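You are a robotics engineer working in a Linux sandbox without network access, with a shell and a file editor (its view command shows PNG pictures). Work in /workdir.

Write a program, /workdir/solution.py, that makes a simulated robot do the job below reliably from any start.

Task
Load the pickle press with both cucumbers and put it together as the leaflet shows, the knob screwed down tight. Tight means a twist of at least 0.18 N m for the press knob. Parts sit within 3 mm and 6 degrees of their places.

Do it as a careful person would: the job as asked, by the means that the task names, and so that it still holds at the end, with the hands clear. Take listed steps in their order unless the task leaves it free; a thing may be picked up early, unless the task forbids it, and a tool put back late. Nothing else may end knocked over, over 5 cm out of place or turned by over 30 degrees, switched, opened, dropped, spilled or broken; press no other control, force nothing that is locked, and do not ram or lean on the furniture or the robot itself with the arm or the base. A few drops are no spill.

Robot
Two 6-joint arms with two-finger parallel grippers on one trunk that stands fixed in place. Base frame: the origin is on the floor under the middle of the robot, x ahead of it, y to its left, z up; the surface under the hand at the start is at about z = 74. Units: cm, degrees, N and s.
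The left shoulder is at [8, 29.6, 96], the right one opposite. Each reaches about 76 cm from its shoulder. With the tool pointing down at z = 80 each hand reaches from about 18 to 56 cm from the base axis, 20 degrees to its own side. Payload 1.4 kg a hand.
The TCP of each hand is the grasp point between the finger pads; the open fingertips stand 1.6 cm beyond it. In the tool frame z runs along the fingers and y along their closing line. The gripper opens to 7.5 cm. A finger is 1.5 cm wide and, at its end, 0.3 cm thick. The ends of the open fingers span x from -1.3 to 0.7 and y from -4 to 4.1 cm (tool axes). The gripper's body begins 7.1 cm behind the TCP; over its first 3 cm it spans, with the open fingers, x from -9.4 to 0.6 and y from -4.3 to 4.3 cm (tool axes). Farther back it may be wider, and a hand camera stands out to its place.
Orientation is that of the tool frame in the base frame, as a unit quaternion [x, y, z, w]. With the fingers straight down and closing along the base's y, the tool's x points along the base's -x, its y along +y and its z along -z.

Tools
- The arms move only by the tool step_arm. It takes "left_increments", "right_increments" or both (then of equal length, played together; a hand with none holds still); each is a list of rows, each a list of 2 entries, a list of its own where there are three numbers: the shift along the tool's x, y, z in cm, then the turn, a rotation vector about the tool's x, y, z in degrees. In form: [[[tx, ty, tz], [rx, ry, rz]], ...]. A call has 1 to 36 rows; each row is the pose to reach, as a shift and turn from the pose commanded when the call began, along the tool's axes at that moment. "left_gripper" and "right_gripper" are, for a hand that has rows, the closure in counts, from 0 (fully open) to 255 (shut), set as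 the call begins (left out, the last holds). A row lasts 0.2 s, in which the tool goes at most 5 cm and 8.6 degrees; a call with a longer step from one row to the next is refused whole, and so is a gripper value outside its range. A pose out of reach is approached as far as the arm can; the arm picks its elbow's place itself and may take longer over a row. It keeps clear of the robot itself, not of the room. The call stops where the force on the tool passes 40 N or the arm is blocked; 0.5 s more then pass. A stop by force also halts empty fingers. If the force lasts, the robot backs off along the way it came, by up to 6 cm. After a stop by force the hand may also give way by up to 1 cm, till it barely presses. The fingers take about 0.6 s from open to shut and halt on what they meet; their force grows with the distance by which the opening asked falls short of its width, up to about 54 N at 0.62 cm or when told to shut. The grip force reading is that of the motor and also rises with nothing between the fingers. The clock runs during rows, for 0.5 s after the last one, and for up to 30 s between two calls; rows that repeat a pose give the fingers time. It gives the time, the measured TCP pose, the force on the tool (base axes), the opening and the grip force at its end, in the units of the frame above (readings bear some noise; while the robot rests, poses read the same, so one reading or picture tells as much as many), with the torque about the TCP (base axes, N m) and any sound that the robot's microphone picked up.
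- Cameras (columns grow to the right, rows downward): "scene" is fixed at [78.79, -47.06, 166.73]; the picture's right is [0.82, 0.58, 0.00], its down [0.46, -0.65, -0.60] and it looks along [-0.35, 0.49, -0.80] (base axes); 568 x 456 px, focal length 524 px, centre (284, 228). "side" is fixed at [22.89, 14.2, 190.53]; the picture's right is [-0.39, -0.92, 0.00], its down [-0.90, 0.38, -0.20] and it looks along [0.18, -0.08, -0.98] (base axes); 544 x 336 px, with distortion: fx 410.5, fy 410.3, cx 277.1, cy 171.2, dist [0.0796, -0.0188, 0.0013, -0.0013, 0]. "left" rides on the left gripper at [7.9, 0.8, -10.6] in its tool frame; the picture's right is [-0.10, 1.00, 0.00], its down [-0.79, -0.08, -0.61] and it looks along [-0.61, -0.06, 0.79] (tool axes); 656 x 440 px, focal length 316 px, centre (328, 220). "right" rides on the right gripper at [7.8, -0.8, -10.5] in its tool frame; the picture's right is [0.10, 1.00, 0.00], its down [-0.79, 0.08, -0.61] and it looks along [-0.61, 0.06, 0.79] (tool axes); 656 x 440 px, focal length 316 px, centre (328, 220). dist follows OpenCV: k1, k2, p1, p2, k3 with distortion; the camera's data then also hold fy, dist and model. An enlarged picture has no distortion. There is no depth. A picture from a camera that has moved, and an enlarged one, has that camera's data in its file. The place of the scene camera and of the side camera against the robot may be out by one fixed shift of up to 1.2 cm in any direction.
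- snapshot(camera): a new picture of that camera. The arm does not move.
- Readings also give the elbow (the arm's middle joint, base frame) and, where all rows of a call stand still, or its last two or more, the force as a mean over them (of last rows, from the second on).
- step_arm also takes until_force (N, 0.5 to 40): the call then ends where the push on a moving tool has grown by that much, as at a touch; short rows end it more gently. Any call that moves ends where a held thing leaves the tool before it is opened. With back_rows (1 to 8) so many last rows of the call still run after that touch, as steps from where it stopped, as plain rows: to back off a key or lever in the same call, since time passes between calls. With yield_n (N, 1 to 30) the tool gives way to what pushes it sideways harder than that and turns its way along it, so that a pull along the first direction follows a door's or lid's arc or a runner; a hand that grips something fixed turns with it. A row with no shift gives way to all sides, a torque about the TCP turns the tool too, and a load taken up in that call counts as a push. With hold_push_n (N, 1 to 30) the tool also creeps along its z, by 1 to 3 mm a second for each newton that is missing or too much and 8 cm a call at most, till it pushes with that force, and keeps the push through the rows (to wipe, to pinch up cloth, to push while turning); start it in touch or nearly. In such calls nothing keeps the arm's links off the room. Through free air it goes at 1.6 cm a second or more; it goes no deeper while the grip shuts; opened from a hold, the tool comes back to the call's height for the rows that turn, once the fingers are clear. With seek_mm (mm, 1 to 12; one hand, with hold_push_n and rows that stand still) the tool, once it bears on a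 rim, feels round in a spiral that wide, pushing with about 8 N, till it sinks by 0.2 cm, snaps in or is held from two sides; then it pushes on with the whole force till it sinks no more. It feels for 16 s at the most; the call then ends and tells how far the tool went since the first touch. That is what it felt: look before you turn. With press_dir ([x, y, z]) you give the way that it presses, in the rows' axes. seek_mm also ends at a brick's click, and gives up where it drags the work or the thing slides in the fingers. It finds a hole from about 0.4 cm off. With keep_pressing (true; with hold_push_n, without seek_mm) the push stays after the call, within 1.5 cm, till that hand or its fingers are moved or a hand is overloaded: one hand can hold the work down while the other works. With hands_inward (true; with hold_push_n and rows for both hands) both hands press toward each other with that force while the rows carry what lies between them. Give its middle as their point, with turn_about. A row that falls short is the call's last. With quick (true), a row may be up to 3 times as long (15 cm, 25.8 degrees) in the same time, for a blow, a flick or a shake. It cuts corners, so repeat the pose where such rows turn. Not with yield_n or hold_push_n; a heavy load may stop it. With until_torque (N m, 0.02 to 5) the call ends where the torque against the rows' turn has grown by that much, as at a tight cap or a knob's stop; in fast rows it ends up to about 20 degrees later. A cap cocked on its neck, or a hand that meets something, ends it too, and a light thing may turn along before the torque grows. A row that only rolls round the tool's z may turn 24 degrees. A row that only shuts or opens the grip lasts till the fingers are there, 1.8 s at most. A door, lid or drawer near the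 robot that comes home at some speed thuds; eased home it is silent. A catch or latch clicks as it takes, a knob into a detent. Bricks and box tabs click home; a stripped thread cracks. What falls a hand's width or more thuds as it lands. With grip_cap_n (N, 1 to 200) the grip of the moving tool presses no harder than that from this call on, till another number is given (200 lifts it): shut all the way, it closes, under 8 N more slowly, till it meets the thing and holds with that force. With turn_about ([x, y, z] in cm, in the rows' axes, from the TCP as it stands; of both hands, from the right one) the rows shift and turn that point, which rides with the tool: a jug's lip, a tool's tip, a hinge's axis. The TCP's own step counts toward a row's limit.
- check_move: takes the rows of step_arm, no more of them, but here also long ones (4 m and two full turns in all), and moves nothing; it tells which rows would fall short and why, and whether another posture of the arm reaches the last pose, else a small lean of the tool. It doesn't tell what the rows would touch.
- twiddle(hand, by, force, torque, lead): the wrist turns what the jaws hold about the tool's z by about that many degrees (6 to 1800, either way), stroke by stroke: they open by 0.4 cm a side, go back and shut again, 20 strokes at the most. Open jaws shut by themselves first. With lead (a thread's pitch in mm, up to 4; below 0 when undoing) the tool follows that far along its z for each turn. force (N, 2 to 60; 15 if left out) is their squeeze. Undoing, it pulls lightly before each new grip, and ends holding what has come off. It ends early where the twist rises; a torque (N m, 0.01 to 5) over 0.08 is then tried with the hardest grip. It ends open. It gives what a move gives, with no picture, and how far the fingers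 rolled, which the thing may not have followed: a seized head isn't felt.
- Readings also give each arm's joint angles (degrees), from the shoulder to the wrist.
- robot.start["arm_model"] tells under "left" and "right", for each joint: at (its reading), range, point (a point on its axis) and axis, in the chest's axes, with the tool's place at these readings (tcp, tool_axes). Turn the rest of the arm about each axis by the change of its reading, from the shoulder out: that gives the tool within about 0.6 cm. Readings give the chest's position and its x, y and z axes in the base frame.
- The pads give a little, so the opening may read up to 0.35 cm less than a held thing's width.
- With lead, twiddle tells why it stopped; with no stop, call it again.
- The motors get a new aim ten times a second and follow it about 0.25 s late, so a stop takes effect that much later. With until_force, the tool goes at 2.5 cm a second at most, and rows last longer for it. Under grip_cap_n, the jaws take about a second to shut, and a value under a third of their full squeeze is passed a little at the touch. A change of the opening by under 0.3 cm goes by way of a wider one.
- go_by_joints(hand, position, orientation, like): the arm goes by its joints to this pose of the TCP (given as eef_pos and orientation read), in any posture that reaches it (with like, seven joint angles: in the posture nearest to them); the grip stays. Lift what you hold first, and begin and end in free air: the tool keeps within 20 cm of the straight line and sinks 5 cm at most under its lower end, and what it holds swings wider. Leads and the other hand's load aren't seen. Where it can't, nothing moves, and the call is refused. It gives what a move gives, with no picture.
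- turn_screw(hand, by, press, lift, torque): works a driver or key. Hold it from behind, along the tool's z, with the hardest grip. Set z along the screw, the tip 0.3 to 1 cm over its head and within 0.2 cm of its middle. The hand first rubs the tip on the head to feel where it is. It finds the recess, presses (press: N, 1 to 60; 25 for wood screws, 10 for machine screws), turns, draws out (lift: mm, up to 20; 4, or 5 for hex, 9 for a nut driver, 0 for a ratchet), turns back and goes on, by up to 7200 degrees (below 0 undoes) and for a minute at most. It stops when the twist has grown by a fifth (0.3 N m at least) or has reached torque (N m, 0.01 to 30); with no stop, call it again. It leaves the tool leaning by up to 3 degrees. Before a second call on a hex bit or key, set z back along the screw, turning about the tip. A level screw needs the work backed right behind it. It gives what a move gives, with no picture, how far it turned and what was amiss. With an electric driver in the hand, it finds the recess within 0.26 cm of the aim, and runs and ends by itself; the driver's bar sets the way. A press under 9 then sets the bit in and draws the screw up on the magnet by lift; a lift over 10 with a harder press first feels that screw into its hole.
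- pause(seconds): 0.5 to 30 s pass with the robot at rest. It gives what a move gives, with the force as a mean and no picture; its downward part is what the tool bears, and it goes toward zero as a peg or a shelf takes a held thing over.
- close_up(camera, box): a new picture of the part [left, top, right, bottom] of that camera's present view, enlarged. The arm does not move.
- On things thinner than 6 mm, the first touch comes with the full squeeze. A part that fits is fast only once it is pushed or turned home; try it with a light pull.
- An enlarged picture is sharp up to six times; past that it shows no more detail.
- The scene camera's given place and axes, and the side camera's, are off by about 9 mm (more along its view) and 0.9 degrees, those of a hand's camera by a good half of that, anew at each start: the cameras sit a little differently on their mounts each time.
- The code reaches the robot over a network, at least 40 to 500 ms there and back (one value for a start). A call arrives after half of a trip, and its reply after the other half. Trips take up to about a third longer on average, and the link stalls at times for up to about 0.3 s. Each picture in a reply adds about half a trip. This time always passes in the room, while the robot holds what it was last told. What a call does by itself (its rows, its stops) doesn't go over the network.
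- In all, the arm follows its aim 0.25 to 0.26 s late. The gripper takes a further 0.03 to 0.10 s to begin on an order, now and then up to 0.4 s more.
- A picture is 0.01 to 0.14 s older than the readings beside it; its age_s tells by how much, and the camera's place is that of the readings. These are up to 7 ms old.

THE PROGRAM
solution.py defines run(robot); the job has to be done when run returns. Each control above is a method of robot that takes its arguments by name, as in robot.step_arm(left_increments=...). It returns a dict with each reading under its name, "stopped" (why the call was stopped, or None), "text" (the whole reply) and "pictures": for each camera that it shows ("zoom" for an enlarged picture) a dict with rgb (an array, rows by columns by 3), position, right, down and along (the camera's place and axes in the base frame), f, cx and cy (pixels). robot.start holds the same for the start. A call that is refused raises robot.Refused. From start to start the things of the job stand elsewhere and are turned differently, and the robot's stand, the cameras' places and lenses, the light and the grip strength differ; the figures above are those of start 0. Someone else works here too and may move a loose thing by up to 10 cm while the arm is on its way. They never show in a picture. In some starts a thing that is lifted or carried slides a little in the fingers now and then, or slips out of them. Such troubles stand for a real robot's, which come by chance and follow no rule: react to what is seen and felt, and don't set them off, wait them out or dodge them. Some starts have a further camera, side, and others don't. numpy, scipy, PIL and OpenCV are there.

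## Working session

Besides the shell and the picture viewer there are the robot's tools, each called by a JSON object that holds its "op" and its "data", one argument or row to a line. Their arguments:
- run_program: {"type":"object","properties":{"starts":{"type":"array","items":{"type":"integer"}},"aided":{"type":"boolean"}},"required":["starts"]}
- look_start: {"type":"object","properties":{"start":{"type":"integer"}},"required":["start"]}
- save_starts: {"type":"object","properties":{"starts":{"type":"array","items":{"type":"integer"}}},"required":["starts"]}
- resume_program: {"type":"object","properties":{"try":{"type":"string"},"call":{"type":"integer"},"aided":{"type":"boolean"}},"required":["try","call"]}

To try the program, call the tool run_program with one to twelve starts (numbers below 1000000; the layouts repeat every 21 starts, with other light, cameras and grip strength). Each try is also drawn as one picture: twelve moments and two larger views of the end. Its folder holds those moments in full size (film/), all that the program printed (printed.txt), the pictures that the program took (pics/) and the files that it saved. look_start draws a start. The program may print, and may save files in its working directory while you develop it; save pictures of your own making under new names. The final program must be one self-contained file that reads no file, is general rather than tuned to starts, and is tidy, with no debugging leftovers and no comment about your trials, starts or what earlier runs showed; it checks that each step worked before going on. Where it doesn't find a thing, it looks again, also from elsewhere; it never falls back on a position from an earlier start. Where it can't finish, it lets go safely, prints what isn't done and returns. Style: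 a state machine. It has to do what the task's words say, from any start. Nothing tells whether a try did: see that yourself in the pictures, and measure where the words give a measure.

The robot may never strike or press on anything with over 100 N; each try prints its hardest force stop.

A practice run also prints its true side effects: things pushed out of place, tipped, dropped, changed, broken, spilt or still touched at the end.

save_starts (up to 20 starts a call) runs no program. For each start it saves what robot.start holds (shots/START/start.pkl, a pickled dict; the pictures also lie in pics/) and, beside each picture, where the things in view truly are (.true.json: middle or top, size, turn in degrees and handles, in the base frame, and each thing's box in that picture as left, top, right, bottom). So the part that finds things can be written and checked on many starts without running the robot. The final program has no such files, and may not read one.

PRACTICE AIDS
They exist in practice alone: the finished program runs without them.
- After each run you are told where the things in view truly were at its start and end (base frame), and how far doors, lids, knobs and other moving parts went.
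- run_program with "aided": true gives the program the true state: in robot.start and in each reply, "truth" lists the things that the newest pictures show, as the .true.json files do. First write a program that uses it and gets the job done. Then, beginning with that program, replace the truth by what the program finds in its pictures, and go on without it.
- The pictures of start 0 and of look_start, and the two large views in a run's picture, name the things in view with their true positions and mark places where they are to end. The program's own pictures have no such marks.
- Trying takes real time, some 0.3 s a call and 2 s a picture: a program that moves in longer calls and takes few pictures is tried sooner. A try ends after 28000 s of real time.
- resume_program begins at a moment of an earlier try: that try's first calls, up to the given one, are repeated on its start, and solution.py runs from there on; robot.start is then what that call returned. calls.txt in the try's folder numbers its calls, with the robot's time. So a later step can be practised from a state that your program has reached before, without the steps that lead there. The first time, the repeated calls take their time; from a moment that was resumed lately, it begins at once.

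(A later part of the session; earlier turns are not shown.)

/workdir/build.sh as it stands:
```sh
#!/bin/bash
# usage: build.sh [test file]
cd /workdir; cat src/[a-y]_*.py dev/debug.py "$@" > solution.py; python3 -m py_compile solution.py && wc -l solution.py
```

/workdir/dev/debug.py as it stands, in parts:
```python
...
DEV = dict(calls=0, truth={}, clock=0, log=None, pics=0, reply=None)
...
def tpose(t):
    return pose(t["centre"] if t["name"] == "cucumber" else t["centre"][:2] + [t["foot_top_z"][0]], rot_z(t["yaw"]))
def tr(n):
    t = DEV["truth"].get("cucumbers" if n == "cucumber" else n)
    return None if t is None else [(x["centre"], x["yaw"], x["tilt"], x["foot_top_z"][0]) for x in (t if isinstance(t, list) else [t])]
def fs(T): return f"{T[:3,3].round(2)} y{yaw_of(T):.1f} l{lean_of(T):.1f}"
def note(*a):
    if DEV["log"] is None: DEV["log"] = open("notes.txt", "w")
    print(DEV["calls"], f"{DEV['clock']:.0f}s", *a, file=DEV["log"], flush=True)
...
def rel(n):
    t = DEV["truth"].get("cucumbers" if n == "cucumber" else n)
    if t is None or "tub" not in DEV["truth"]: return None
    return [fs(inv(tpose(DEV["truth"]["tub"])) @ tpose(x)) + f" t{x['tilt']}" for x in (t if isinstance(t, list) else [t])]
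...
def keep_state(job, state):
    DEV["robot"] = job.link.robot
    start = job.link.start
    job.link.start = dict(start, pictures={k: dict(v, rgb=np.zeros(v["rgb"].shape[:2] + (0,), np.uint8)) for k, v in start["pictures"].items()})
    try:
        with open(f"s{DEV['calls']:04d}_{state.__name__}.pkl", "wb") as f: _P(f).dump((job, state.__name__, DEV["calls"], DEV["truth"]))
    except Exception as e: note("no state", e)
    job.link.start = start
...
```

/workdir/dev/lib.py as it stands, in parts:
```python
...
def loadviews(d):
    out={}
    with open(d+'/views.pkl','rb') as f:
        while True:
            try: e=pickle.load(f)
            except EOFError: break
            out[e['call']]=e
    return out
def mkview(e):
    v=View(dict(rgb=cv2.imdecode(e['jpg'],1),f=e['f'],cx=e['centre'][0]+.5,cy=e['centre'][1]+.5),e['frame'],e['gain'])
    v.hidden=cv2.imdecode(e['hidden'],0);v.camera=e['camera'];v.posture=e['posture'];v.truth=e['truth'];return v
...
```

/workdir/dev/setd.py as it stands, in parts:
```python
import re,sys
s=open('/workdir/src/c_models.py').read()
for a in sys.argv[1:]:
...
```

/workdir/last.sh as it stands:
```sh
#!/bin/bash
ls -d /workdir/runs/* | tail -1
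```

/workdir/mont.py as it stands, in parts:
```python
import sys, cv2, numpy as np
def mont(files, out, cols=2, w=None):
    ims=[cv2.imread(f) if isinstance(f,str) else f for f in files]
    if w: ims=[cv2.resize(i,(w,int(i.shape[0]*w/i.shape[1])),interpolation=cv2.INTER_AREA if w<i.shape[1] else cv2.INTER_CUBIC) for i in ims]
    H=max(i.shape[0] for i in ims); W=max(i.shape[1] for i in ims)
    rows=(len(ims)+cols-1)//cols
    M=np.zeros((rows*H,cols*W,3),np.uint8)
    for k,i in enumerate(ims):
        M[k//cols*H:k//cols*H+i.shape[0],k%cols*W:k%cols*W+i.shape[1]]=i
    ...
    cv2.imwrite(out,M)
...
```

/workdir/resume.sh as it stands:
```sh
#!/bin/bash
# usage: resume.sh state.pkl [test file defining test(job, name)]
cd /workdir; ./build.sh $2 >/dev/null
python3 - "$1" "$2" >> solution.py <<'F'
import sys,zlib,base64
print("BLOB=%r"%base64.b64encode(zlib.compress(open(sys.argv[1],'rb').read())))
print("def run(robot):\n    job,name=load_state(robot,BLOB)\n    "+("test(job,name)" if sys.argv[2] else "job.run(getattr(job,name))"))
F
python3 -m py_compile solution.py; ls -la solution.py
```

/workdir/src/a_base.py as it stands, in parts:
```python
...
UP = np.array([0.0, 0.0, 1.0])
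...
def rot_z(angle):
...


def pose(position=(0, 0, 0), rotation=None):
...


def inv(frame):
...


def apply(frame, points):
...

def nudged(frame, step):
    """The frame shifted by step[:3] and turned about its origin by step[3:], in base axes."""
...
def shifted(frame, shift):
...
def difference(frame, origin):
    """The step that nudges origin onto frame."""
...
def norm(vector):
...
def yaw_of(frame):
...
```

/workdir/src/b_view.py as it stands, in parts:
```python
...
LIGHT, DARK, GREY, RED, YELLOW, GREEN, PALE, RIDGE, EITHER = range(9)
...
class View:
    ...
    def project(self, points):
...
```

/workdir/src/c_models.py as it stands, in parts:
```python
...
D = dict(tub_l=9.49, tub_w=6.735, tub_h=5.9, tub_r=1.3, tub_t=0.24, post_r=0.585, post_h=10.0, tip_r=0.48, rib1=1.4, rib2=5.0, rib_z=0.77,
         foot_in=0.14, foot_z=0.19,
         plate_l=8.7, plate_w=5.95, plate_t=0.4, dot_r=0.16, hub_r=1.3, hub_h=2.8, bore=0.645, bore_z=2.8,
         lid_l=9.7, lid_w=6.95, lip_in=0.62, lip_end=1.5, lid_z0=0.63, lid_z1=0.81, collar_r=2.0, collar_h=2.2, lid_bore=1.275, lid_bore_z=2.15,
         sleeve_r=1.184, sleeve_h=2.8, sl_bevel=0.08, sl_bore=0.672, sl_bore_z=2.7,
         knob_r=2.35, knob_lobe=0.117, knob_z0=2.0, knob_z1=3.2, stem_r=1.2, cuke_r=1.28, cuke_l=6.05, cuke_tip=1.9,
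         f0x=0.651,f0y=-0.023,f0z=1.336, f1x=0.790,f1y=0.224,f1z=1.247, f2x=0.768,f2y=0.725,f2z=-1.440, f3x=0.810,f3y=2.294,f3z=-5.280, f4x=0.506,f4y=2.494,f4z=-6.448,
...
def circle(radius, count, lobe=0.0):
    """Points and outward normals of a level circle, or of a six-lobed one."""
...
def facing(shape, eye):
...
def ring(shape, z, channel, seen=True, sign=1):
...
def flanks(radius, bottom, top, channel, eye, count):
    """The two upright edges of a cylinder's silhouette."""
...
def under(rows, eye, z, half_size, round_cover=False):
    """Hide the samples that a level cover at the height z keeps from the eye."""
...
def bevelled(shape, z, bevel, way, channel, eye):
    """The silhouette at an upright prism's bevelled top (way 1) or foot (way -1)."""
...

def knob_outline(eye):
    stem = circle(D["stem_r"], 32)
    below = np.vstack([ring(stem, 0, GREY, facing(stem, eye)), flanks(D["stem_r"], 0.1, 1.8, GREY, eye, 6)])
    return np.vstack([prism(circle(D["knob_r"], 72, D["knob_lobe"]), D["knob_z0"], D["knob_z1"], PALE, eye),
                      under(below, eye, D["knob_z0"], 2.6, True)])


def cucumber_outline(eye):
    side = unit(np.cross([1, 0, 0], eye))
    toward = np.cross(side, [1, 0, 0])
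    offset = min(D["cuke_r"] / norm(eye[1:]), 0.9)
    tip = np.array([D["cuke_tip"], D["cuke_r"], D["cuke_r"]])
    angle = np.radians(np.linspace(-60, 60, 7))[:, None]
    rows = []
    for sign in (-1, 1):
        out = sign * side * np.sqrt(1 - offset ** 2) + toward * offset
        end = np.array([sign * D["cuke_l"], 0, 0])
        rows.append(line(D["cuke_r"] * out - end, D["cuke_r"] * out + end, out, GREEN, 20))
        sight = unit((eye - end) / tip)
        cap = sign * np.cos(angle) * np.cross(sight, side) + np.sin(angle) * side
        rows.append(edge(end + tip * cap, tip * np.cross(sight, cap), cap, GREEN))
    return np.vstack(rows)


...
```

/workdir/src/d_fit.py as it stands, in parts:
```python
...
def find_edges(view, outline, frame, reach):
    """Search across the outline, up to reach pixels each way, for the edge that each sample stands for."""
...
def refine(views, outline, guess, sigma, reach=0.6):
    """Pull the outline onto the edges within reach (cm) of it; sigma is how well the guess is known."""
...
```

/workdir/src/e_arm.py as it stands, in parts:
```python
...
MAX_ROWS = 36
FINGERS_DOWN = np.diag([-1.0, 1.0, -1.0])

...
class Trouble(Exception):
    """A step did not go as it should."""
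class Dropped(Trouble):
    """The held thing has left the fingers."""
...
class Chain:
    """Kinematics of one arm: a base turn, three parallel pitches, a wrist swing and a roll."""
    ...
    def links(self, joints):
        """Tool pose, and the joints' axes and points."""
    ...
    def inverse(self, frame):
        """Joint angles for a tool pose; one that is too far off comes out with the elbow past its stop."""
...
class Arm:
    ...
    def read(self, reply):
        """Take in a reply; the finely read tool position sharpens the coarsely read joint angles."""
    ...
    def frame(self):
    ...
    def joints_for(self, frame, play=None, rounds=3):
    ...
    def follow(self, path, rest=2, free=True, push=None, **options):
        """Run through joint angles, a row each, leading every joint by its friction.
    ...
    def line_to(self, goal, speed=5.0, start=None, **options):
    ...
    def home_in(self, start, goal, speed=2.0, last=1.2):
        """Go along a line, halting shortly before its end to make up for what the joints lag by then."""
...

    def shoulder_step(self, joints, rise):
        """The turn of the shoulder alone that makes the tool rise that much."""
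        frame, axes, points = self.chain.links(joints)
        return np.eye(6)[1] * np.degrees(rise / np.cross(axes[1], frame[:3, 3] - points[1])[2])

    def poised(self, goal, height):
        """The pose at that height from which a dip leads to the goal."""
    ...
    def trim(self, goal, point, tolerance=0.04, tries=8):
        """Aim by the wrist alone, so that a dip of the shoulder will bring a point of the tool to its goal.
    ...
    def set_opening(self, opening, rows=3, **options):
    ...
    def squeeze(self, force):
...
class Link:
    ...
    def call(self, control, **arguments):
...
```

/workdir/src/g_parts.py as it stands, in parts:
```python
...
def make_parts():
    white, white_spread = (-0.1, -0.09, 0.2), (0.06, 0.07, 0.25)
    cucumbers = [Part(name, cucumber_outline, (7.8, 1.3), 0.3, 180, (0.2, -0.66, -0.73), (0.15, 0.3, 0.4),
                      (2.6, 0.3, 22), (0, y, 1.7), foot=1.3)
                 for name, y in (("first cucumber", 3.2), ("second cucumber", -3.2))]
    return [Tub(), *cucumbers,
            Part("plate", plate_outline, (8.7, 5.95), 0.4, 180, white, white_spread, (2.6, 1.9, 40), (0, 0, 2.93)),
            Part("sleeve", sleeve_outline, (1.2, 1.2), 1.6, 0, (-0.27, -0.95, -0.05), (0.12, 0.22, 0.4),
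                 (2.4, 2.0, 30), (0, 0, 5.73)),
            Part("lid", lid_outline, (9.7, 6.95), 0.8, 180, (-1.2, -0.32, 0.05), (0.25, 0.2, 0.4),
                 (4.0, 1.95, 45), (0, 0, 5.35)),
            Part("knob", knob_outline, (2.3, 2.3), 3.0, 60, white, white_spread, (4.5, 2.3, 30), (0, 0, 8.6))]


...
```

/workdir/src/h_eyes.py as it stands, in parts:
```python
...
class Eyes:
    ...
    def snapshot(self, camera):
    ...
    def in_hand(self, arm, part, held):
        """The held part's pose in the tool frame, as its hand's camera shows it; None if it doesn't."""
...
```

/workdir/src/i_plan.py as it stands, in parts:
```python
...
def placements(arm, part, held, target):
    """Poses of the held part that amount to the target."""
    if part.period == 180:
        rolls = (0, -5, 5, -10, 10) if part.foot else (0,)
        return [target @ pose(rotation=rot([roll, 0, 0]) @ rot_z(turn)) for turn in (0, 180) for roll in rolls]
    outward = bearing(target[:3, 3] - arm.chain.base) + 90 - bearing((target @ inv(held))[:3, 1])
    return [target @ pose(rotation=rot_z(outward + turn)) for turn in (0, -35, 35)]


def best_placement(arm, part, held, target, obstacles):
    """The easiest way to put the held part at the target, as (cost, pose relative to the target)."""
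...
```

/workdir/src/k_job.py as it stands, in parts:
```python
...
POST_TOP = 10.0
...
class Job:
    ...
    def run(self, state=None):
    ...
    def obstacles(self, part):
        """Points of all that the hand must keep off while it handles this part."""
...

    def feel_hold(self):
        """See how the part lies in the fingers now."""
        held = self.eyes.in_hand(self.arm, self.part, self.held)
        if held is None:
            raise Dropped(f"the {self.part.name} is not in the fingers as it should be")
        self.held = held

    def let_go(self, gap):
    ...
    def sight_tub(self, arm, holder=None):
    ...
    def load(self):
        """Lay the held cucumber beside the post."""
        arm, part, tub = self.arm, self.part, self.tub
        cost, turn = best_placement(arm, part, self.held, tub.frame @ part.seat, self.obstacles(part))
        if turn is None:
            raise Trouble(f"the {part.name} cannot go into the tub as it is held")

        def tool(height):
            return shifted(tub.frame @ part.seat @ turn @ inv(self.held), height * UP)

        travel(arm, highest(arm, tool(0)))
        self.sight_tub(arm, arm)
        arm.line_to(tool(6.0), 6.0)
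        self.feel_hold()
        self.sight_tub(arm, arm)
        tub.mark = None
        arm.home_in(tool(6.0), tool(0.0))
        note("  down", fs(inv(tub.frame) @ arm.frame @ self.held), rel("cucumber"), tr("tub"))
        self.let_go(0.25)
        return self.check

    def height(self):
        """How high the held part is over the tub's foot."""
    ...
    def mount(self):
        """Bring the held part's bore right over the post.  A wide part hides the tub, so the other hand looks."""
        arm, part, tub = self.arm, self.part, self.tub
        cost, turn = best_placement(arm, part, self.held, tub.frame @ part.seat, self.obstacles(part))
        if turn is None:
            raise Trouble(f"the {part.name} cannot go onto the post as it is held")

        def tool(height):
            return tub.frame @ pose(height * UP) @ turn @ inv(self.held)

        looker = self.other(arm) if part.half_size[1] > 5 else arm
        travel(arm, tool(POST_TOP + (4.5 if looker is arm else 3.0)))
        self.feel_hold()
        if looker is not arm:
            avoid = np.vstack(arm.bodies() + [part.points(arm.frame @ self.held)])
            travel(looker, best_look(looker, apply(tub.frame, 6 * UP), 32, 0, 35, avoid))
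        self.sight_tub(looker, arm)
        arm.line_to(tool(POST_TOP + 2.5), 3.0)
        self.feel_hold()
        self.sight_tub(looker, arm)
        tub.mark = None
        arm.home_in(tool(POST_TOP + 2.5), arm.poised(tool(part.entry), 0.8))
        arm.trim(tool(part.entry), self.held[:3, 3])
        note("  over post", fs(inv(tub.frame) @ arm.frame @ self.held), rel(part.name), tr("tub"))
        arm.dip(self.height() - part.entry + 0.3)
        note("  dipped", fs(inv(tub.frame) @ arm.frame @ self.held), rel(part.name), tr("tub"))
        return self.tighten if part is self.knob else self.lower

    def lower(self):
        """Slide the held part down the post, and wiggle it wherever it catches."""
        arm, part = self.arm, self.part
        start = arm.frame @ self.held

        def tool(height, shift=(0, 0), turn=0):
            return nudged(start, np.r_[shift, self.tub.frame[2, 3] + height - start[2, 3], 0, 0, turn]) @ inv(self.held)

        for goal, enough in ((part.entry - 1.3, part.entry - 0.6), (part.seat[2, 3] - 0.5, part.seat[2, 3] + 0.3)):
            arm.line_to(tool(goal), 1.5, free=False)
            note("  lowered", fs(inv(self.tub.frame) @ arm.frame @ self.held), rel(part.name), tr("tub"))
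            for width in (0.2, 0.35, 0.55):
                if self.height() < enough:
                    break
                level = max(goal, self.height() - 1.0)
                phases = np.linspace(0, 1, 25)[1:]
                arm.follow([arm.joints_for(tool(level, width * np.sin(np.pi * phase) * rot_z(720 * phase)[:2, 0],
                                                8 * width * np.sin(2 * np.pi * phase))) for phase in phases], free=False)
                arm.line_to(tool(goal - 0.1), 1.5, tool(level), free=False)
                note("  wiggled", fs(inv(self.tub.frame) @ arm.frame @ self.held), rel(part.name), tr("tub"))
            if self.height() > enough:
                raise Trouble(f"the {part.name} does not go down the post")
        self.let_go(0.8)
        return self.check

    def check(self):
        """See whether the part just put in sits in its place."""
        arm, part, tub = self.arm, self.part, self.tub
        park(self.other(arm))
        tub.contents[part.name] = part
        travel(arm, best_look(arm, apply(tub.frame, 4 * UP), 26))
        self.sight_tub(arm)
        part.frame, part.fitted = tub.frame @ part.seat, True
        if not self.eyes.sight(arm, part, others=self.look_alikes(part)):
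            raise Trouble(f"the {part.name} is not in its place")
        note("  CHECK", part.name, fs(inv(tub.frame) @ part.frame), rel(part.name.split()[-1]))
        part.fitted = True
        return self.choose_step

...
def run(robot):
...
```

View /workdir/tmp/m.png

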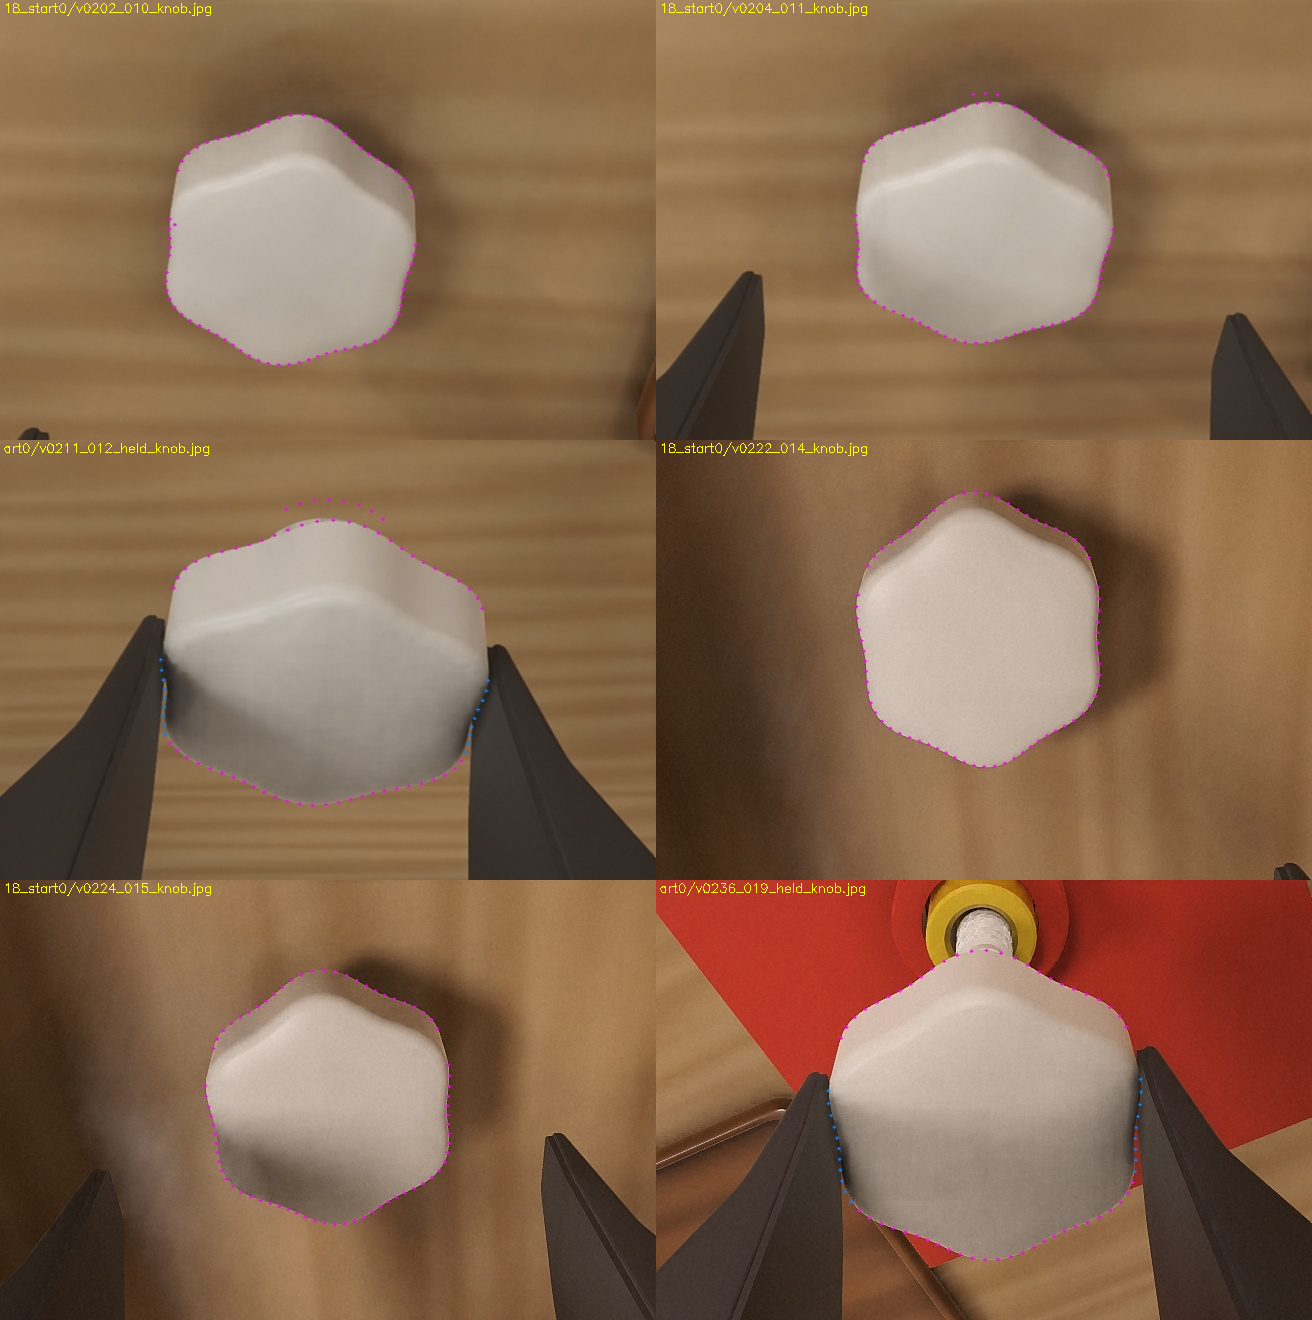

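```bash
cd /workdir && python3 - <<'E'
p='src/c_models.py'; s=open(p).read()
a=s.index("def knob_outline"); b=s.index("def cucumber_outline")
s=s[:a]+'''def knob_outline(eye):
    stem, head = circle(D["stem_r"], 32), circle(D["knob_r"], 72, D["knob_lobe"])
    below = np.vstack([ring(stem, 0, GREY, facing(stem, eye)), flanks(D["stem_r"], 0.1, 1.8, GREY, eye, 6)])
    return np.vstack([bevelled(head, D["knob_z0"], D["knob_b0"], -1, PALE, eye),
                      bevelled(head, D["knob_z1"], D["knob_b1"], 1, PALE, eye),
                      under(below, eye, D["knob_z0"], 2.65, True)])


'''+s[b:]
s=s.replace("knob_z1=3.2,","knob_z1=3.2, knob_b0=0.05, knob_b1=0.12,")
open(p,'w').write(s)
E
cat > tmp/k.py <<'E'
exec(open('dev/lib.py').read())
import re
from scipy.optimize import least_squares
data=[]
for d in ('018_start0',):
    vs=loadviews('runs/'+d)
    for l in open(f'runs/{d}/notes.txt'):
        m=re.match(r'(\d+) \S+\s+fit (held )?knob \[(.*?)\] y(\S+)',l)
        if m:
            v=mkview(vs[int(m[1])]); p=np.array(m[3].split(),float)
            data.append([d,m[1],v,pose(p,rot_z(float(m[4]))),np.array(v.truth['knob']['centre']),bool(m[2])])
def head(eye):
    r=knob_outline(eye); return r[r[:,9]==PALE]
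keys=['knob_r','knob_lobe','knob_z0','knob_b0','knob_b1']
for it in range(4):
    M=[]
    for e in data:
        d,k,v,fr,t,held=e
        f=refine([v],head,fr,[1,1,1,1,1,3],0.3); e[3]=f.frame
        if it in(0,3): print(k,(apply(f.frame,1.6*UP)-t).round(2),np.degrees(f.frame[:2,2]).round(1),v.truth['knob']['tilt'],round(f.match,2),f.spread.round(2))
        p,tg,n,w,_=find_edges(v,head,f.frame,4)
        rows=head(apply(inv(f.frame),v.eye))
        idx=[np.argmin(np.linalg.norm(rows[:,:3]-q,axis=1)) for q in p]
        M.append((idx,tg,n,w))
    def res(x):
        D.update(zip(keys,x)); out=[]
        for e,m,st in zip(data,M,x[len(keys):].reshape(-1,6)):
            fr=nudged(e[3],st); v=e[2]
            p=head(apply(inv(e[3]),v.eye))[m[0],:3]
            out+= [np.sum((m[1]-v.project(apply(fr,p)))*m[2],axis=1)*m[3], [(apply(fr,1.6*UP)[2]-e[4][2]-0.03)/0.04], np.degrees(fr[:2,2])/(1 if e[5] else .2)]
        return np.concatenate(out)
    x=least_squares(res,np.r_[[D[k] for k in keys],np.zeros(6*len(data))],loss='soft_l1',max_nfev=8).x
    r=res(x); print(dict(zip(keys,x[:5].round(3))),np.median(np.abs(r)))
    for e,st in zip(data,x[len(keys):].reshape(-1,6)): e[3]=nudged(e[3],st)
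E
./py tmp/k.py
```

```text
202 [-1.28  0.38  0.83] [-2.3  0.3] 0 1.0 [0.06 0.02 0.06 0.52 0.5  0.52]
204 [-1.14  0.36  0.51] [-2.7  0.4] 0 1.0 [0.05 0.02 0.04 0.47 0.44 0.55]
211 [-1.28  0.47  0.51] [-1.  -0.8] 1 0.88 [0.1  0.02 0.06 0.39 0.66 0.76]
213 [-0.39 -0.68  0.42] [ 0.1 -0.3] 2 0.9 [0.02 0.08 0.05 0.6  0.42 0.79]
222 [-0.44  0.51  0.89] [0.  0.4] 0 0.99 [0.03 0.04 0.05 0.87 0.68 0.41]
224 [-0.39  0.62  0.66] [0.3 1.3] 0 0.89 [0.03 0.04 0.04 0.73 0.67 0.49]
231 [-0.4   0.7   0.63] [-0.5  1. ] 0 0.92 [0.02 0.05 0.05 0.74 0.59 0.65]
233 [-0.93  0.35  0.6 ] [-0.3  0.3] 1 0.94 [0.05 0.03 0.04 0.59 0.7  0.57]
236 [-1.04  0.39  0.48] [-0.5  0.2] 0 0.96 [0.05 0.03 0.05 0.59 0.71 0.56]
{'knob_r': np.float64(2.438), 'knob_lobe': np.float64(0.124), 'knob_z0': np.float64(1.865), 'knob_b0': np.float64(-0.085), 'knob_b1': np.float64(0.13)} 0.20910427239935697
{'knob_r': np.float64(2.44), 'knob_lobe': np.float64(0.125), 'knob_z0': np.float64(1.699), 'knob_b0': np.float64(0.045), 'knob_b1': np.float64(0.15)} 0.17868154719262086
{'knob_r': np.float64(2.441), 'knob_lobe': np.float64(0.125), 'knob_z0': np.float64(1.606), 'knob_b0': np.float64(0.127), 'knob_b1': np.float64(0.159)} 0.18079193720151723
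202 [-0.55  0.35  0.02] [-0.1  0. ] 0 0.99 [0.05 0.02 0.06 0.45 0.46 0.44]
204 [-0.5   0.32 -0.01] [-0.4  0.3] 0 1.0 [0.05 0.02 0.04 0.41 0.41 0.46]
211 [-0.46  0.44 -0.04] [-0.3 -0.9] 1 0.94 [0.06 0.02 0.04 0.37 0.49 0.67]
213 [-0.44 -0.04 -0.04] [-0.   1.7] 2 0.88 [0.02 0.06 0.04 0.51 0.42 0.75]
222 [-0.47  0.19  0.05] [ 0.2 -0. ] 0 0.99 [0.03 0.04 0.05 0.86 0.58 0.37]
224 [-0.41  0.23  0.05] [1.2 0.6] 0 0.93 [0.03 0.04 0.04 0.68 0.59 0.42]
231 [-0.43  0.27  0.1 ] [-0.   1.3] 0 0.9 [0.02 0.05 0.04 0.71 0.64 0.61]
233 [-0.57  0.17  0.1 ] [ 0.7 -0.3] 1 0.94 [0.04 0.03 0.04 0.6  0.66 0.55]
236 [-0.67  0.21 -0.02] [ 0.4 -0.3] 0 0.98 [0.04 0.03 0.04 0.59 0.66 0.54]
{'knob_r': np.float64(2.441), 'knob_lobe': np.float64(0.125), 'knob_z0': np.float64(-11.779), 'knob_b0': np.float64(13.511), 'knob_b1': np.float64(0.161)} 0.1802155415924257
```

```bash
cd /workdir && python3 - <<'E'
p='src/c_models.py'; s=open(p).read()
s=s.replace("knob_r=2.35, knob_lobe=0.117, knob_z0=2.0, knob_z1=3.2, knob_b0=0.05, knob_b1=0.12","knob_r=2.441, knob_lobe=0.125, knob_z0=1.73, knob_z1=3.2, knob_b1=0.16")
s=s.replace('bevelled(head, D["knob_z0"], D["knob_b0"], -1, PALE, eye)','ring(head, D["knob_z0"], PALE, facing(head, eye))')
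open(p,'w').write(s)
p='src/g_parts.py'; s=open(p).read()
s=s.replace("(4.5, 2.3, 30)","(5.0, 2.3, 40)")
open(p,'w').write(s)
E
cat > dev/t5.py <<'E'

def test(job, name):
    job.run(getattr(job, name))
    arm = job.arm
    def st(tag):
        r = DEV["reply"]
        job.eyes.snapshot("scene")
        note(tag, fs(inv(job.tub.frame) @ arm.frame @ job.held), "J6", arm.joints[5].round(1), "F", r[arm.side + "_wrist_force"], "T", r[arm.side + "_torque"], rel("knob"), tr("tub"))
    st("start")
    note(DEV["truth"]["knob"])
    arm.line_to(shifted(arm.frame, -1.0 * UP), 1.5, free=False)
    st("pressed")
    keep_state(job, job.tighten)
    for k in range(4):
        r = job.link.call("twiddle", hand=arm.side, by=720, force=20, torque=0.25, lead=1.75)
        note(r["text"].split("\n")[0], r["stopped"], [l for l in r["text"].split("\n") if not l.startswith(("left_", "right_", "chest"))])
        st("twiddled")
E
./resume.sh runs/018_start0/s0231_mount.pkl dev/t5.py
```

```text
-rw-r--r-- 1 agent agent 112793 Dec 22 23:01 solution.py
```

{"op": "resume_program", "data": {
  "try": "runs/018_start0",
  "call": 231,
  "aided": true
}}

```text
start 0: the program ran to its end; ended at 502 s after 15 calls; force stops 0; side effects: none; picture: runs/019_start0/film.png
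truly, at the start (base frame, cm): pickle tub middle [38.6, 17.5, 79.0], turned -178.0 degrees; cucumber middle [53.3, 56.6, 75.7], turned -7.0 degrees; cucumber middle [51.4, 51.1, 75.7], turned -7.0 degrees; press plate middle [50.8, 41.1, 75.8], turned -7.0 degrees; press sleeve middle [40.8, -20.5, 75.4], turned -26.0 degrees; press lid middle [54.5, -0.1, 75.5], turned 0.0 degrees; press knob middle [58.2, -26.1, 75.6], turned 114.0 degrees; cucumber tray middle [51.5, 47.0, 74.6], turned -97.0 degrees
truly, at the end (base frame, cm): pickle tub middle [38.6, 17.4, 79.0], turned -178.0 degrees; press plate middle [38.5, 17.4, 78.3], turned 0.0 degrees; press sleeve middle [38.6, 17.3, 81.1], turned 9.0 degrees; press lid middle [38.6, 17.2, 81.1], turned 7.0 degrees; press knob middle [37.0, 32.9, 76.0], turned -144.0 degrees; oak tray middle [54.5, -4.7, 74.6], turned -90.0 degrees; cucumber tray middle [51.5, 47.0, 74.6], turned -97.0 degrees; pickle press leaflet middle [79.5, 22.6, 87.3], turned -89.0 degrees
trouble: the tub is not where it was
```

```bash
cd /workdir && grep -v "learn" $(./last.sh)/notes.txt | cut -c1-600 | tail -40
```

```text
231 0s STATE mount knob left
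233 465s   fit held knob [38.26 17.45 88.44] y158.7 l1.1 m0.96 v0.71 [0.05 0.03 0.04 0.64 0.76 0.56]
233 465s   in hand [ 0.14 -0.1   0.02  0.1   1.1   2.68] truth [([38.9, 17.2, 90.0], -81.0, 2, 88.2)]
234 465s   fit tub [38.6  17.3  74.14] y8.5 l0.2 m0.38 v0.42 [0.08 0.03 0.08 0.26 0.26 0.27]
235 465s TROUBLE the tub is not where it was
236 465s start [ 0.3   0.01 14.39] y157.0 l1.1 J6 -0.8 F [2.1, -1.3, -1.7] T [-0.06, -0.01, -0.07] ['[-0.29  0.21 14.2 ] y97.0 l0.0 t2'] [([38.6, 17.4, 79.0], -178.0, 0, 74.0)]
236 465s {'name': 'press knob', 'centre': [38.9, 17.2, 90.0], 'size': [5.0, 5.0, 3.3], 'yaw': -81.0, 'tilt': 2, 'foot_top_z': [88.2, 91.7]}
238 468s pressed [ 0.38 -0.02 13.43] y157.0 l0.9 J6 -0.8 F [0.0, -1.6, 1.6] T [0.01, 0.03, -0.05] ['[-0.39  0.21 13.5 ] y97.0 l0.0 t1'] [([38.6, 17.4, 79.0], -178.0, 0, 74.0)]
239 496s clock: 495.5 the grip shut on nothing ['clock: 495.5', 'fingers rolled: 100.0', 'strokes: 2', 'stopped: the grip shut on nothing']
240 496s twiddled [ 0.88  0.52 11.86] y67.1 l2.4 J6 -85.1 F [1.1, -0.4, -0.7] T [-0.02, 0.02, -0.02] ['[  1.06 -15.55  -1.8 ] y34.0 l0.0 t51'] [([38.6, 17.4, 79.0], -178.0, 0, 74.0)]
241 498s clock: 497.7 the jaws are shut, and hold nothing ['clock: 497.7', 'fingers rolled: 0.0', 'strokes: 0', 'stopped: the jaws are shut, and hold nothing']
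242 498s twiddled [ 0.87  0.52 11.85] y67.1 l2.4 J6 -85.1 F [0.4, -0.1, 0.4] T [0.03, 0.02, -0.04] ['[  1.06 -15.55  -1.8 ] y34.0 l0.0 t51'] [([38.6, 17.4, 79.0], -178.0, 0, 74.0)]
243 500s clock: 499.9 the jaws are shut, and hold nothing ['clock: 499.9', 'fingers rolled: 0.0', 'strokes: 0', 'stopped: the jaws are shut, and hold nothing']
244 500s twiddled [ 0.87  0.52 11.84] y67.1 l2.4 J6 -85.1 F [0.9, -0.9, -0.2] T [0.02, -0.02, -0.02] ['[  1.06 -15.55  -1.8 ] y34.0 l0.0 t51'] [([38.6, 17.4, 79.0], -178.0, 0, 74.0)]
245 502s clock: 502.1 the jaws are shut, and hold nothing ['clock: 502.1', 'fingers rolled: 0.0', 'strokes: 0', 'stopped: the jaws are shut, and hold nothing']
246 502s twiddled [ 0.86  0.53 11.83] y67.1 l2.4 J6 -85.1 F [0.6, 0.1, 1.2] T [0.02, 0.05, 0.01] ['[  1.06 -15.55  -1.8 ] y34.0 l0.0 t51'] [([38.6, 17.4, 79.0], -178.0, 0, 74.0)]
```

```bash
cd /workdir && cat > tmp/a.py <<'E'
exec(open('dev/lib.py').read())
st=pickle.load(open('shots/0/start.pkl','rb'))
c=Chain(st,'left')
for p,a in zip(c.points,c.axes): print(apply(inv(c.tool),p).round(2),(a@c.tool[:3,:3]).round(2),p.round(1))
print(c.limits)
E
./py tmp/a.py
```

```text
[26.13  6.6   9.88] [0. 0. 1.] [ 6.  30.  91.9]
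[24.17  6.17  5.8 ] [-0.21  0.98  0.  ] [ 8.  29.5 96. ]
[ 19.98   5.27 -20.25] [-0.21  0.98  0.  ] [ 12.1  28.6 122.1]
[ -4.4    0.   -24.03] [-0.21  0.98  0.  ] [ 36.4  23.2 125.9]
[ -8.26  -0.84 -16.63] [-0.98 -0.21 -0.  ] [ 40.3  22.3 118.6]
[ -4.4  -0.  -13.1] [ 0. -0. -1.] [ 36.4  23.2 115. ]
[[-148.  173.]
 [ -88.  118.]
 [   2.  175.]
 [ -88.   88.]
 [   2.  178.]
 [-118.  118.]]
```

```bash
cd /workdir && python3 - <<'E'
p='src/e_arm.py'; s=open(p).read()
s=s.replace('''    def shoulder_step(self''','''    def bearing_down(self, joints, force):
        """The lead of the joints with which the tool presses straight down with that force."""
        frame, axes, points = self.chain.links(joints)
        return np.degrees(-0.01 * force * np.cross(axes, frame[:3, 3] - points)[:, 2] / STIFFNESS)

    def shoulder_step(self''')
s=s.replace("FINGERS_DOWN =","STIFFNESS = np.array([80.0, 80.0, 80.0, 10.0, 10.0, 10.0])    # N m to the radian\nFINGERS_DOWN =")
open(p,'w').write(s)
p='src/i_plan.py'; s=open(p).read()
s=s.replace("for turn in (0, -35, 35)]","for turn in ((90,) if part.period else (0, -35, 35))]")
open(p,'w').write(s)
E
cat > dev/t5.py <<'E'

def test(job, name):
    job.run(getattr(job, name))
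    arm = job.arm
    if job.part is not job.knob or job.height() > 10.5: return
    def st(tag):
        r = DEV["reply"]
        job.eyes.snapshot("scene")
        note(tag, fs(inv(job.tub.frame) @ arm.frame @ job.held), "J6", arm.joints[5].round(1), "lag", (arm.chain.inverse(arm.command) - arm.joints).round(1), "F", r[arm.side + "_wrist_force"], "T", r[arm.side + "_torque"][2], rel("knob"), tr("tub"), "sl", rel("sleeve")[0][:20])
    def roll(start, centre, angle, press, **k):
        n = int(abs(angle) / 6.5) + 1
        path = [arm.joints_for(pose(centre) @ pose(rotation=rot_z(angle * (i + 1) / n)) @ pose(-centre) @ start) for i in range(n)]
        arm.follow(path, free=not press, push=[arm.bearing_down(j, press) for j in path], **k)
    st("start")
    start = arm.frame
    arm.line_to(shifted(arm.frame, -1.0 * UP), 1.5, free=False)
    st("pressed")
    keep_state(job, job.tighten)
    for k in range(6):
        start = arm.frame
        centre = (start @ job.held)[:3, 3]
        roll(start, centre, -100 - arm.joints[5], 3)
        st("turned")
        arm.follow([arm.joints], free=False, rest=0)
        arm.set_opening(7.5)
        st("open")
        roll(start @ job.held @ pose(rotation=rot_z(arm.joints[5] - 90)) @ inv(job.held), centre, 90 - arm.joints[5], 0)
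        held = job.eyes.in_hand(arm, job.knob, inv(arm.frame) @ pose(centre, rot_z(yaw_of(tpose(DEV["truth"]["knob"])))))
        job.held = held
        note(held[:3, 3].round(2))
        arm.squeeze(25)
        st("shut")
E
./resume.sh runs/017_start0/s0161_approach.pkl dev/t5.py
```

```text
-rw-r--r-- 1 agent agent 112348 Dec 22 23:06 solution.py
```

{"op": "resume_program", "data": {
  "try": "runs/017_start0",
  "call": 161,
  "aided": true
}}

```text
start 0: the program ran to its end; ended at 390 s after 31 calls; force stops 0; side effects: pickle lid is still touched; picture: runs/020_start0/film.png
truly, at the start (base frame, cm): pickle tub middle [38.6, 17.5, 79.0], turned -178.0 degrees; cucumber middle [53.3, 56.6, 75.7], turned -7.0 degrees; cucumber middle [51.4, 51.1, 75.7], turned -7.0 degrees; press plate middle [50.8, 41.1, 75.8], turned -7.0 degrees; press sleeve middle [40.8, -20.5, 75.4], turned -26.0 degrees; press lid middle [54.5, -0.1, 75.5], turned 0.0 degrees; press knob middle [58.2, -26.1, 75.6], turned 114.0 degrees; cucumber tray middle [51.5, 47.0, 74.6], turned -97.0 degrees
truly, at the end (base frame, cm): pickle tub middle [38.7, 17.3, 79.0], turned -178.0 degrees; cucumber middle [38.7, 13.5, 75.7], turned 2.0 degrees; press plate middle [38.6, 17.3, 78.3], turned 0.0 degrees; press sleeve middle [38.8, 17.3, 81.1], turned 11.0 degrees; press lid middle [38.9, 17.2, 81.1], turned 11.0 degrees; press knob middle [58.2, -26.1, 75.6], turned 114.0 degrees; oak tray middle [54.5, -4.7, 74.6], turned -90.0 degrees; cucumber tray middle [51.5, 47.0, 74.6], turned -97.0 degrees; pickle press leaflet middle [79.5, 22.6, 87.3], turned -89.0 degrees
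trouble: the lid does not go down the post
```

```bash
cd /workdir && grep -v "learn\|in hand" $(./last.sh)/notes.txt | cut -c1-260 | tail -48
```

```text
161 0s STATE approach lid right
161 0s   plan left tilt 25 [0.8 0.  2.5] False
165 331s   fit lid [53.92  0.01 74.39] y0.0 l0.0 m1.00 v0.76 [0.02 0.02 0.03 0.2  0.18 0.16]
165 331s   sight lid [53.98  0.02 74.41] y0.1 l0.0 truth [([54.5, -0.1, 75.5], 0.0, 0, 74.4)]
167 333s   fit lid [53.98  0.   74.44] y-0.1 l0.1 m1.00 v0.72 [0.01 0.01 0.03 0.22 0.15 0.14]
167 333s   sight lid [53.98  0.01 74.42] y-0.0 l0.0 truth [([54.5, -0.1, 75.5], 0.0, 0, 74.4)]
167 333s STATE grasp lid left
170 338s   grasp miss [ 0.02 -0.08  0.  ]
171 341s   gripped 3.9 41.6
174 345s   fit held lid [53.29  0.5  87.76] y0.3 l2.4 m0.90 v0.63 [0.01 0.01 0.03 0.23 0.15 0.15]
174 345s STATE mount lid left
176 350s   fit held lid [37.69 17.62 86.72] y2.0 l0.3 m0.98 v0.63 [0.01 0.01 0.02 0.2  0.14 0.12]
178 356s   fit tub [37.9  17.44 73.97] y1.9 l0.2 m0.87 v0.68 [0.02 0.03 0.03 0.12 0.1  0.13]
178 356s   sight tub [37.92 17.45 74.  ] y1.9 l0.0 truth [([38.6, 17.4, 79.0], -178.0, 0, 74.0)]
180 358s   fit held lid [37.73 17.59 86.26] y2.0 l0.7 m1.00 v0.63 [0.01 0.01 0.02 0.2  0.14 0.12]
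181 358s   fit tub [37.93 17.45 73.98] y1.8 l0.2 m0.89 v0.58 [0.02 0.03 0.03 0.12 0.1  0.13]
181 358s   sight tub [37.93 17.45 73.98] y1.8 l0.0 truth [([38.6, 17.4, 79.0], -178.0, 0, 74.0)]
183 362s    trim [-0.28  0.11 -0.81  0.02] [-0.08  0.02  0.01]
183 362s   over post [ 0.27 -0.12  8.76] y-0.0 l1.4 ['[-0.19  0.21  8.5 ] y-174.0 l0.0 t1'] [([38.6, 17.4, 79.0], -178.0, 0, 74.0)]
184 365s   dipped [-0.14  0.05  7.61] y0.1 l0.5 ['[0.2  0.09 7.4 ] y-174.0 l0.0 t1'] [([38.6, 17.4, 79.0], -178.0, 0, 74.0)]
184 365s STATE lower lid left
185 366s   lowered [-0.14  0.06  6.55] y0.1 l0.6 ['[0.2  0.09 6.3 ] y-174.0 l0.0 t1'] [([38.6, 17.4, 79.0], -178.0, 0, 74.0)]
186 369s   lowered [ 0.04 -0.05  5.94] y0.0 l0.1 ['[0.01 0.2  6.  ] y-174.0 l0.0 t0'] [([38.6, 17.4, 79.0], -178.0, 0, 74.0)]
188 376s   wiggled [ 0.16 -0.1   5.91] y-0.0 l0.4 ['[-0.09  0.2   6.  ] y-174.0 l0.0 t0'] [([38.6, 17.4, 79.0], -178.0, 0, 74.0)]
190 383s   wiggled [ 0.27 -0.19  5.89] y-0.8 l0.7 ['[-0.2   0.11  6.  ] y-171.0 l0.0 t0'] [([38.6, 17.3, 79.0], -178.0, 0, 74.0)]
192 390s   wiggled [ 0.43 -0.15  5.9 ] y-0.9 l1.0 ['[-0.2   0.11  6.  ] y-171.0 l0.0 t0'] [([38.7, 17.3, 79.0], -178.0, 0, 74.0)]
192 390s TROUBLE the lid does not go down the post
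```

```bash
cd /workdir && python3 - <<'E'
p='src/k_job.py'; s=open(p).read()
a=s.index("    def lower(self"); b=s.index("    def check(self")
s=s[:a]+'''    def lower(self):
        """Slide the held part down the post, and wiggle it wherever it catches."""
        arm, part, tub = self.arm, self.part, self.tub

        def tool(height, shift=(0, 0), turn=0):
            return tub.frame @ pose([*shift, height], rot_z(turn)) @ self.turn @ inv(self.held)

        for goal, enough in ((part.entry - 1.3, part.entry - 0.6), (part.seat[2, 3] - 0.5, part.seat[2, 3] + 0.3)):
            for width in (0, 0.2, 0.35, 0.55):
                if self.feel_hold(needed=False):
                    arm.line_to(tool(self.height() + 0.3), 1.0, free=False)
                elif width:
                    level = max(goal, self.height() - 1.0)
                    arm.follow([arm.joints_for(tool(level, width * np.sin(phase / 2) * rot_z(115 * phase)[:2, 0],
                                                    8 * width * np.sin(phase)))
                                for phase in np.linspace(0, 2 * np.pi, 25)], free=False)
                arm.line_to(tool(goal), 1.5, free=False)
                note("  lowered", width, fs(inv(self.tub.frame) @ arm.frame @ self.held), rel(part.name), tr("tub"))
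                if self.height() < enough:
                    break
            else:
                raise Trouble(f"the {part.name} does not go down the post")
        self.let_go(0.8)
        return self.check

'''+s[b:]
s=s.replace('''    def feel_hold(self):
        """See how the part lies in the fingers now."""
        held = self.eyes.in_hand(self.arm, self.part, self.held)
        if held is None:
            raise Dropped(f"the {self.part.name} is not in the fingers as it should be")
        self.held = held
''','''    def feel_hold(self, needed=True):
        """See how the part lies in the fingers now; tells whether it has slid."""
        held = self.eyes.in_hand(self.arm, self.part, self.held)
        if held is None:
            if needed:
                raise Trouble(f"the {self.part.name} is not in the fingers as it should be")
            return False
        step, self.held = difference(held, self.held), held
        return norm(step[:3]) > 0.25 or (self.part.period == 180 and norm(step[3:]) > 1.2)
''')
s=s.replace('''        cost, turn = best_placement(arm, part, self.held, tub.frame @ part.seat, self.obstacles(part))
        if turn is None:
            raise Trouble(f"the {part.name} cannot go onto the post as it is held")

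        def tool(height):
            return tub.frame @ pose(height * UP) @ turn @ inv(self.held)
''','''        _, self.turn = best_placement(arm, part, self.held, tub.frame @ part.seat, self.obstacles(part))
        if self.turn is None:
            raise Trouble(f"the {part.name} cannot go onto the post as it is held")

        def tool(height):
            return tub.frame @ pose(height * UP) @ self.turn @ inv(self.held)
''')
s=s.replace('''        arm.line_to(tool(POST_TOP + 2.5), 3.0)
        self.feel_hold()
        self.sight_tub(looker, arm)
        tub.mark = None
        arm.home_in(tool(POST_TOP + 2.5), arm.poised(tool(part.entry), 0.8))
        arm.trim(tool(part.entry), self.held[:3, 3])
''','''        tub.mark = None
        arm.home_in(arm.frame, arm.poised(tool(part.entry), 0.8))
        if self.feel_hold():
            return self.mount
        arm.trim(tool(part.entry), self.held[:3, 3], 0.07, 4)
''')
open(p,'w').write(s)
E
./resume.sh runs/017_start0/s0161_approach.pkl dev/t5.py
```

```text
-rw-r--r-- 1 agent agent 112443 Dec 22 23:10 solution.py
```

{"op": "resume_program", "data": {
  "try": "runs/017_start0",
  "call": 161,
  "aided": true
}}

```text
start 0: the program ran to its end; ended at 605 s after 137 calls; force stops 0; side effects: pickle knob is still touched; picture: runs/021_start0/film.png
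truly, at the start (base frame, cm): pickle tub middle [38.6, 17.5, 79.0], turned -178.0 degrees; cucumber middle [53.3, 56.6, 75.7], turned -7.0 degrees; cucumber middle [51.4, 51.1, 75.7], turned -7.0 degrees; press plate middle [50.8, 41.1, 75.8], turned -7.0 degrees; press sleeve middle [40.8, -20.5, 75.4], turned -26.0 degrees; press lid middle [54.5, -0.1, 75.5], turned 0.0 degrees; press knob middle [58.2, -26.1, 75.6], turned 114.0 degrees; cucumber tray middle [51.5, 47.0, 74.6], turned -97.0 degrees
truly, at the end (base frame, cm): pickle tub middle [38.5, 17.5, 79.0], turned -178.0 degrees; press plate middle [38.5, 17.5, 78.3], turned -1.0 degrees; press sleeve middle [38.5, 17.5, 81.1], turned 11.0 degrees; press lid middle [38.5, 17.5, 80.5], turned 2.0 degrees; press knob middle [38.5, 17.5, 84.7], turned 63.0 degrees; oak tray middle [54.5, -4.7, 74.6], turned -90.0 degrees; cucumber tray middle [51.5, 47.0, 74.6], turned -97.0 degrees; pickle press leaflet middle [79.5, 22.6, 87.3], turned -89.0 degrees
```

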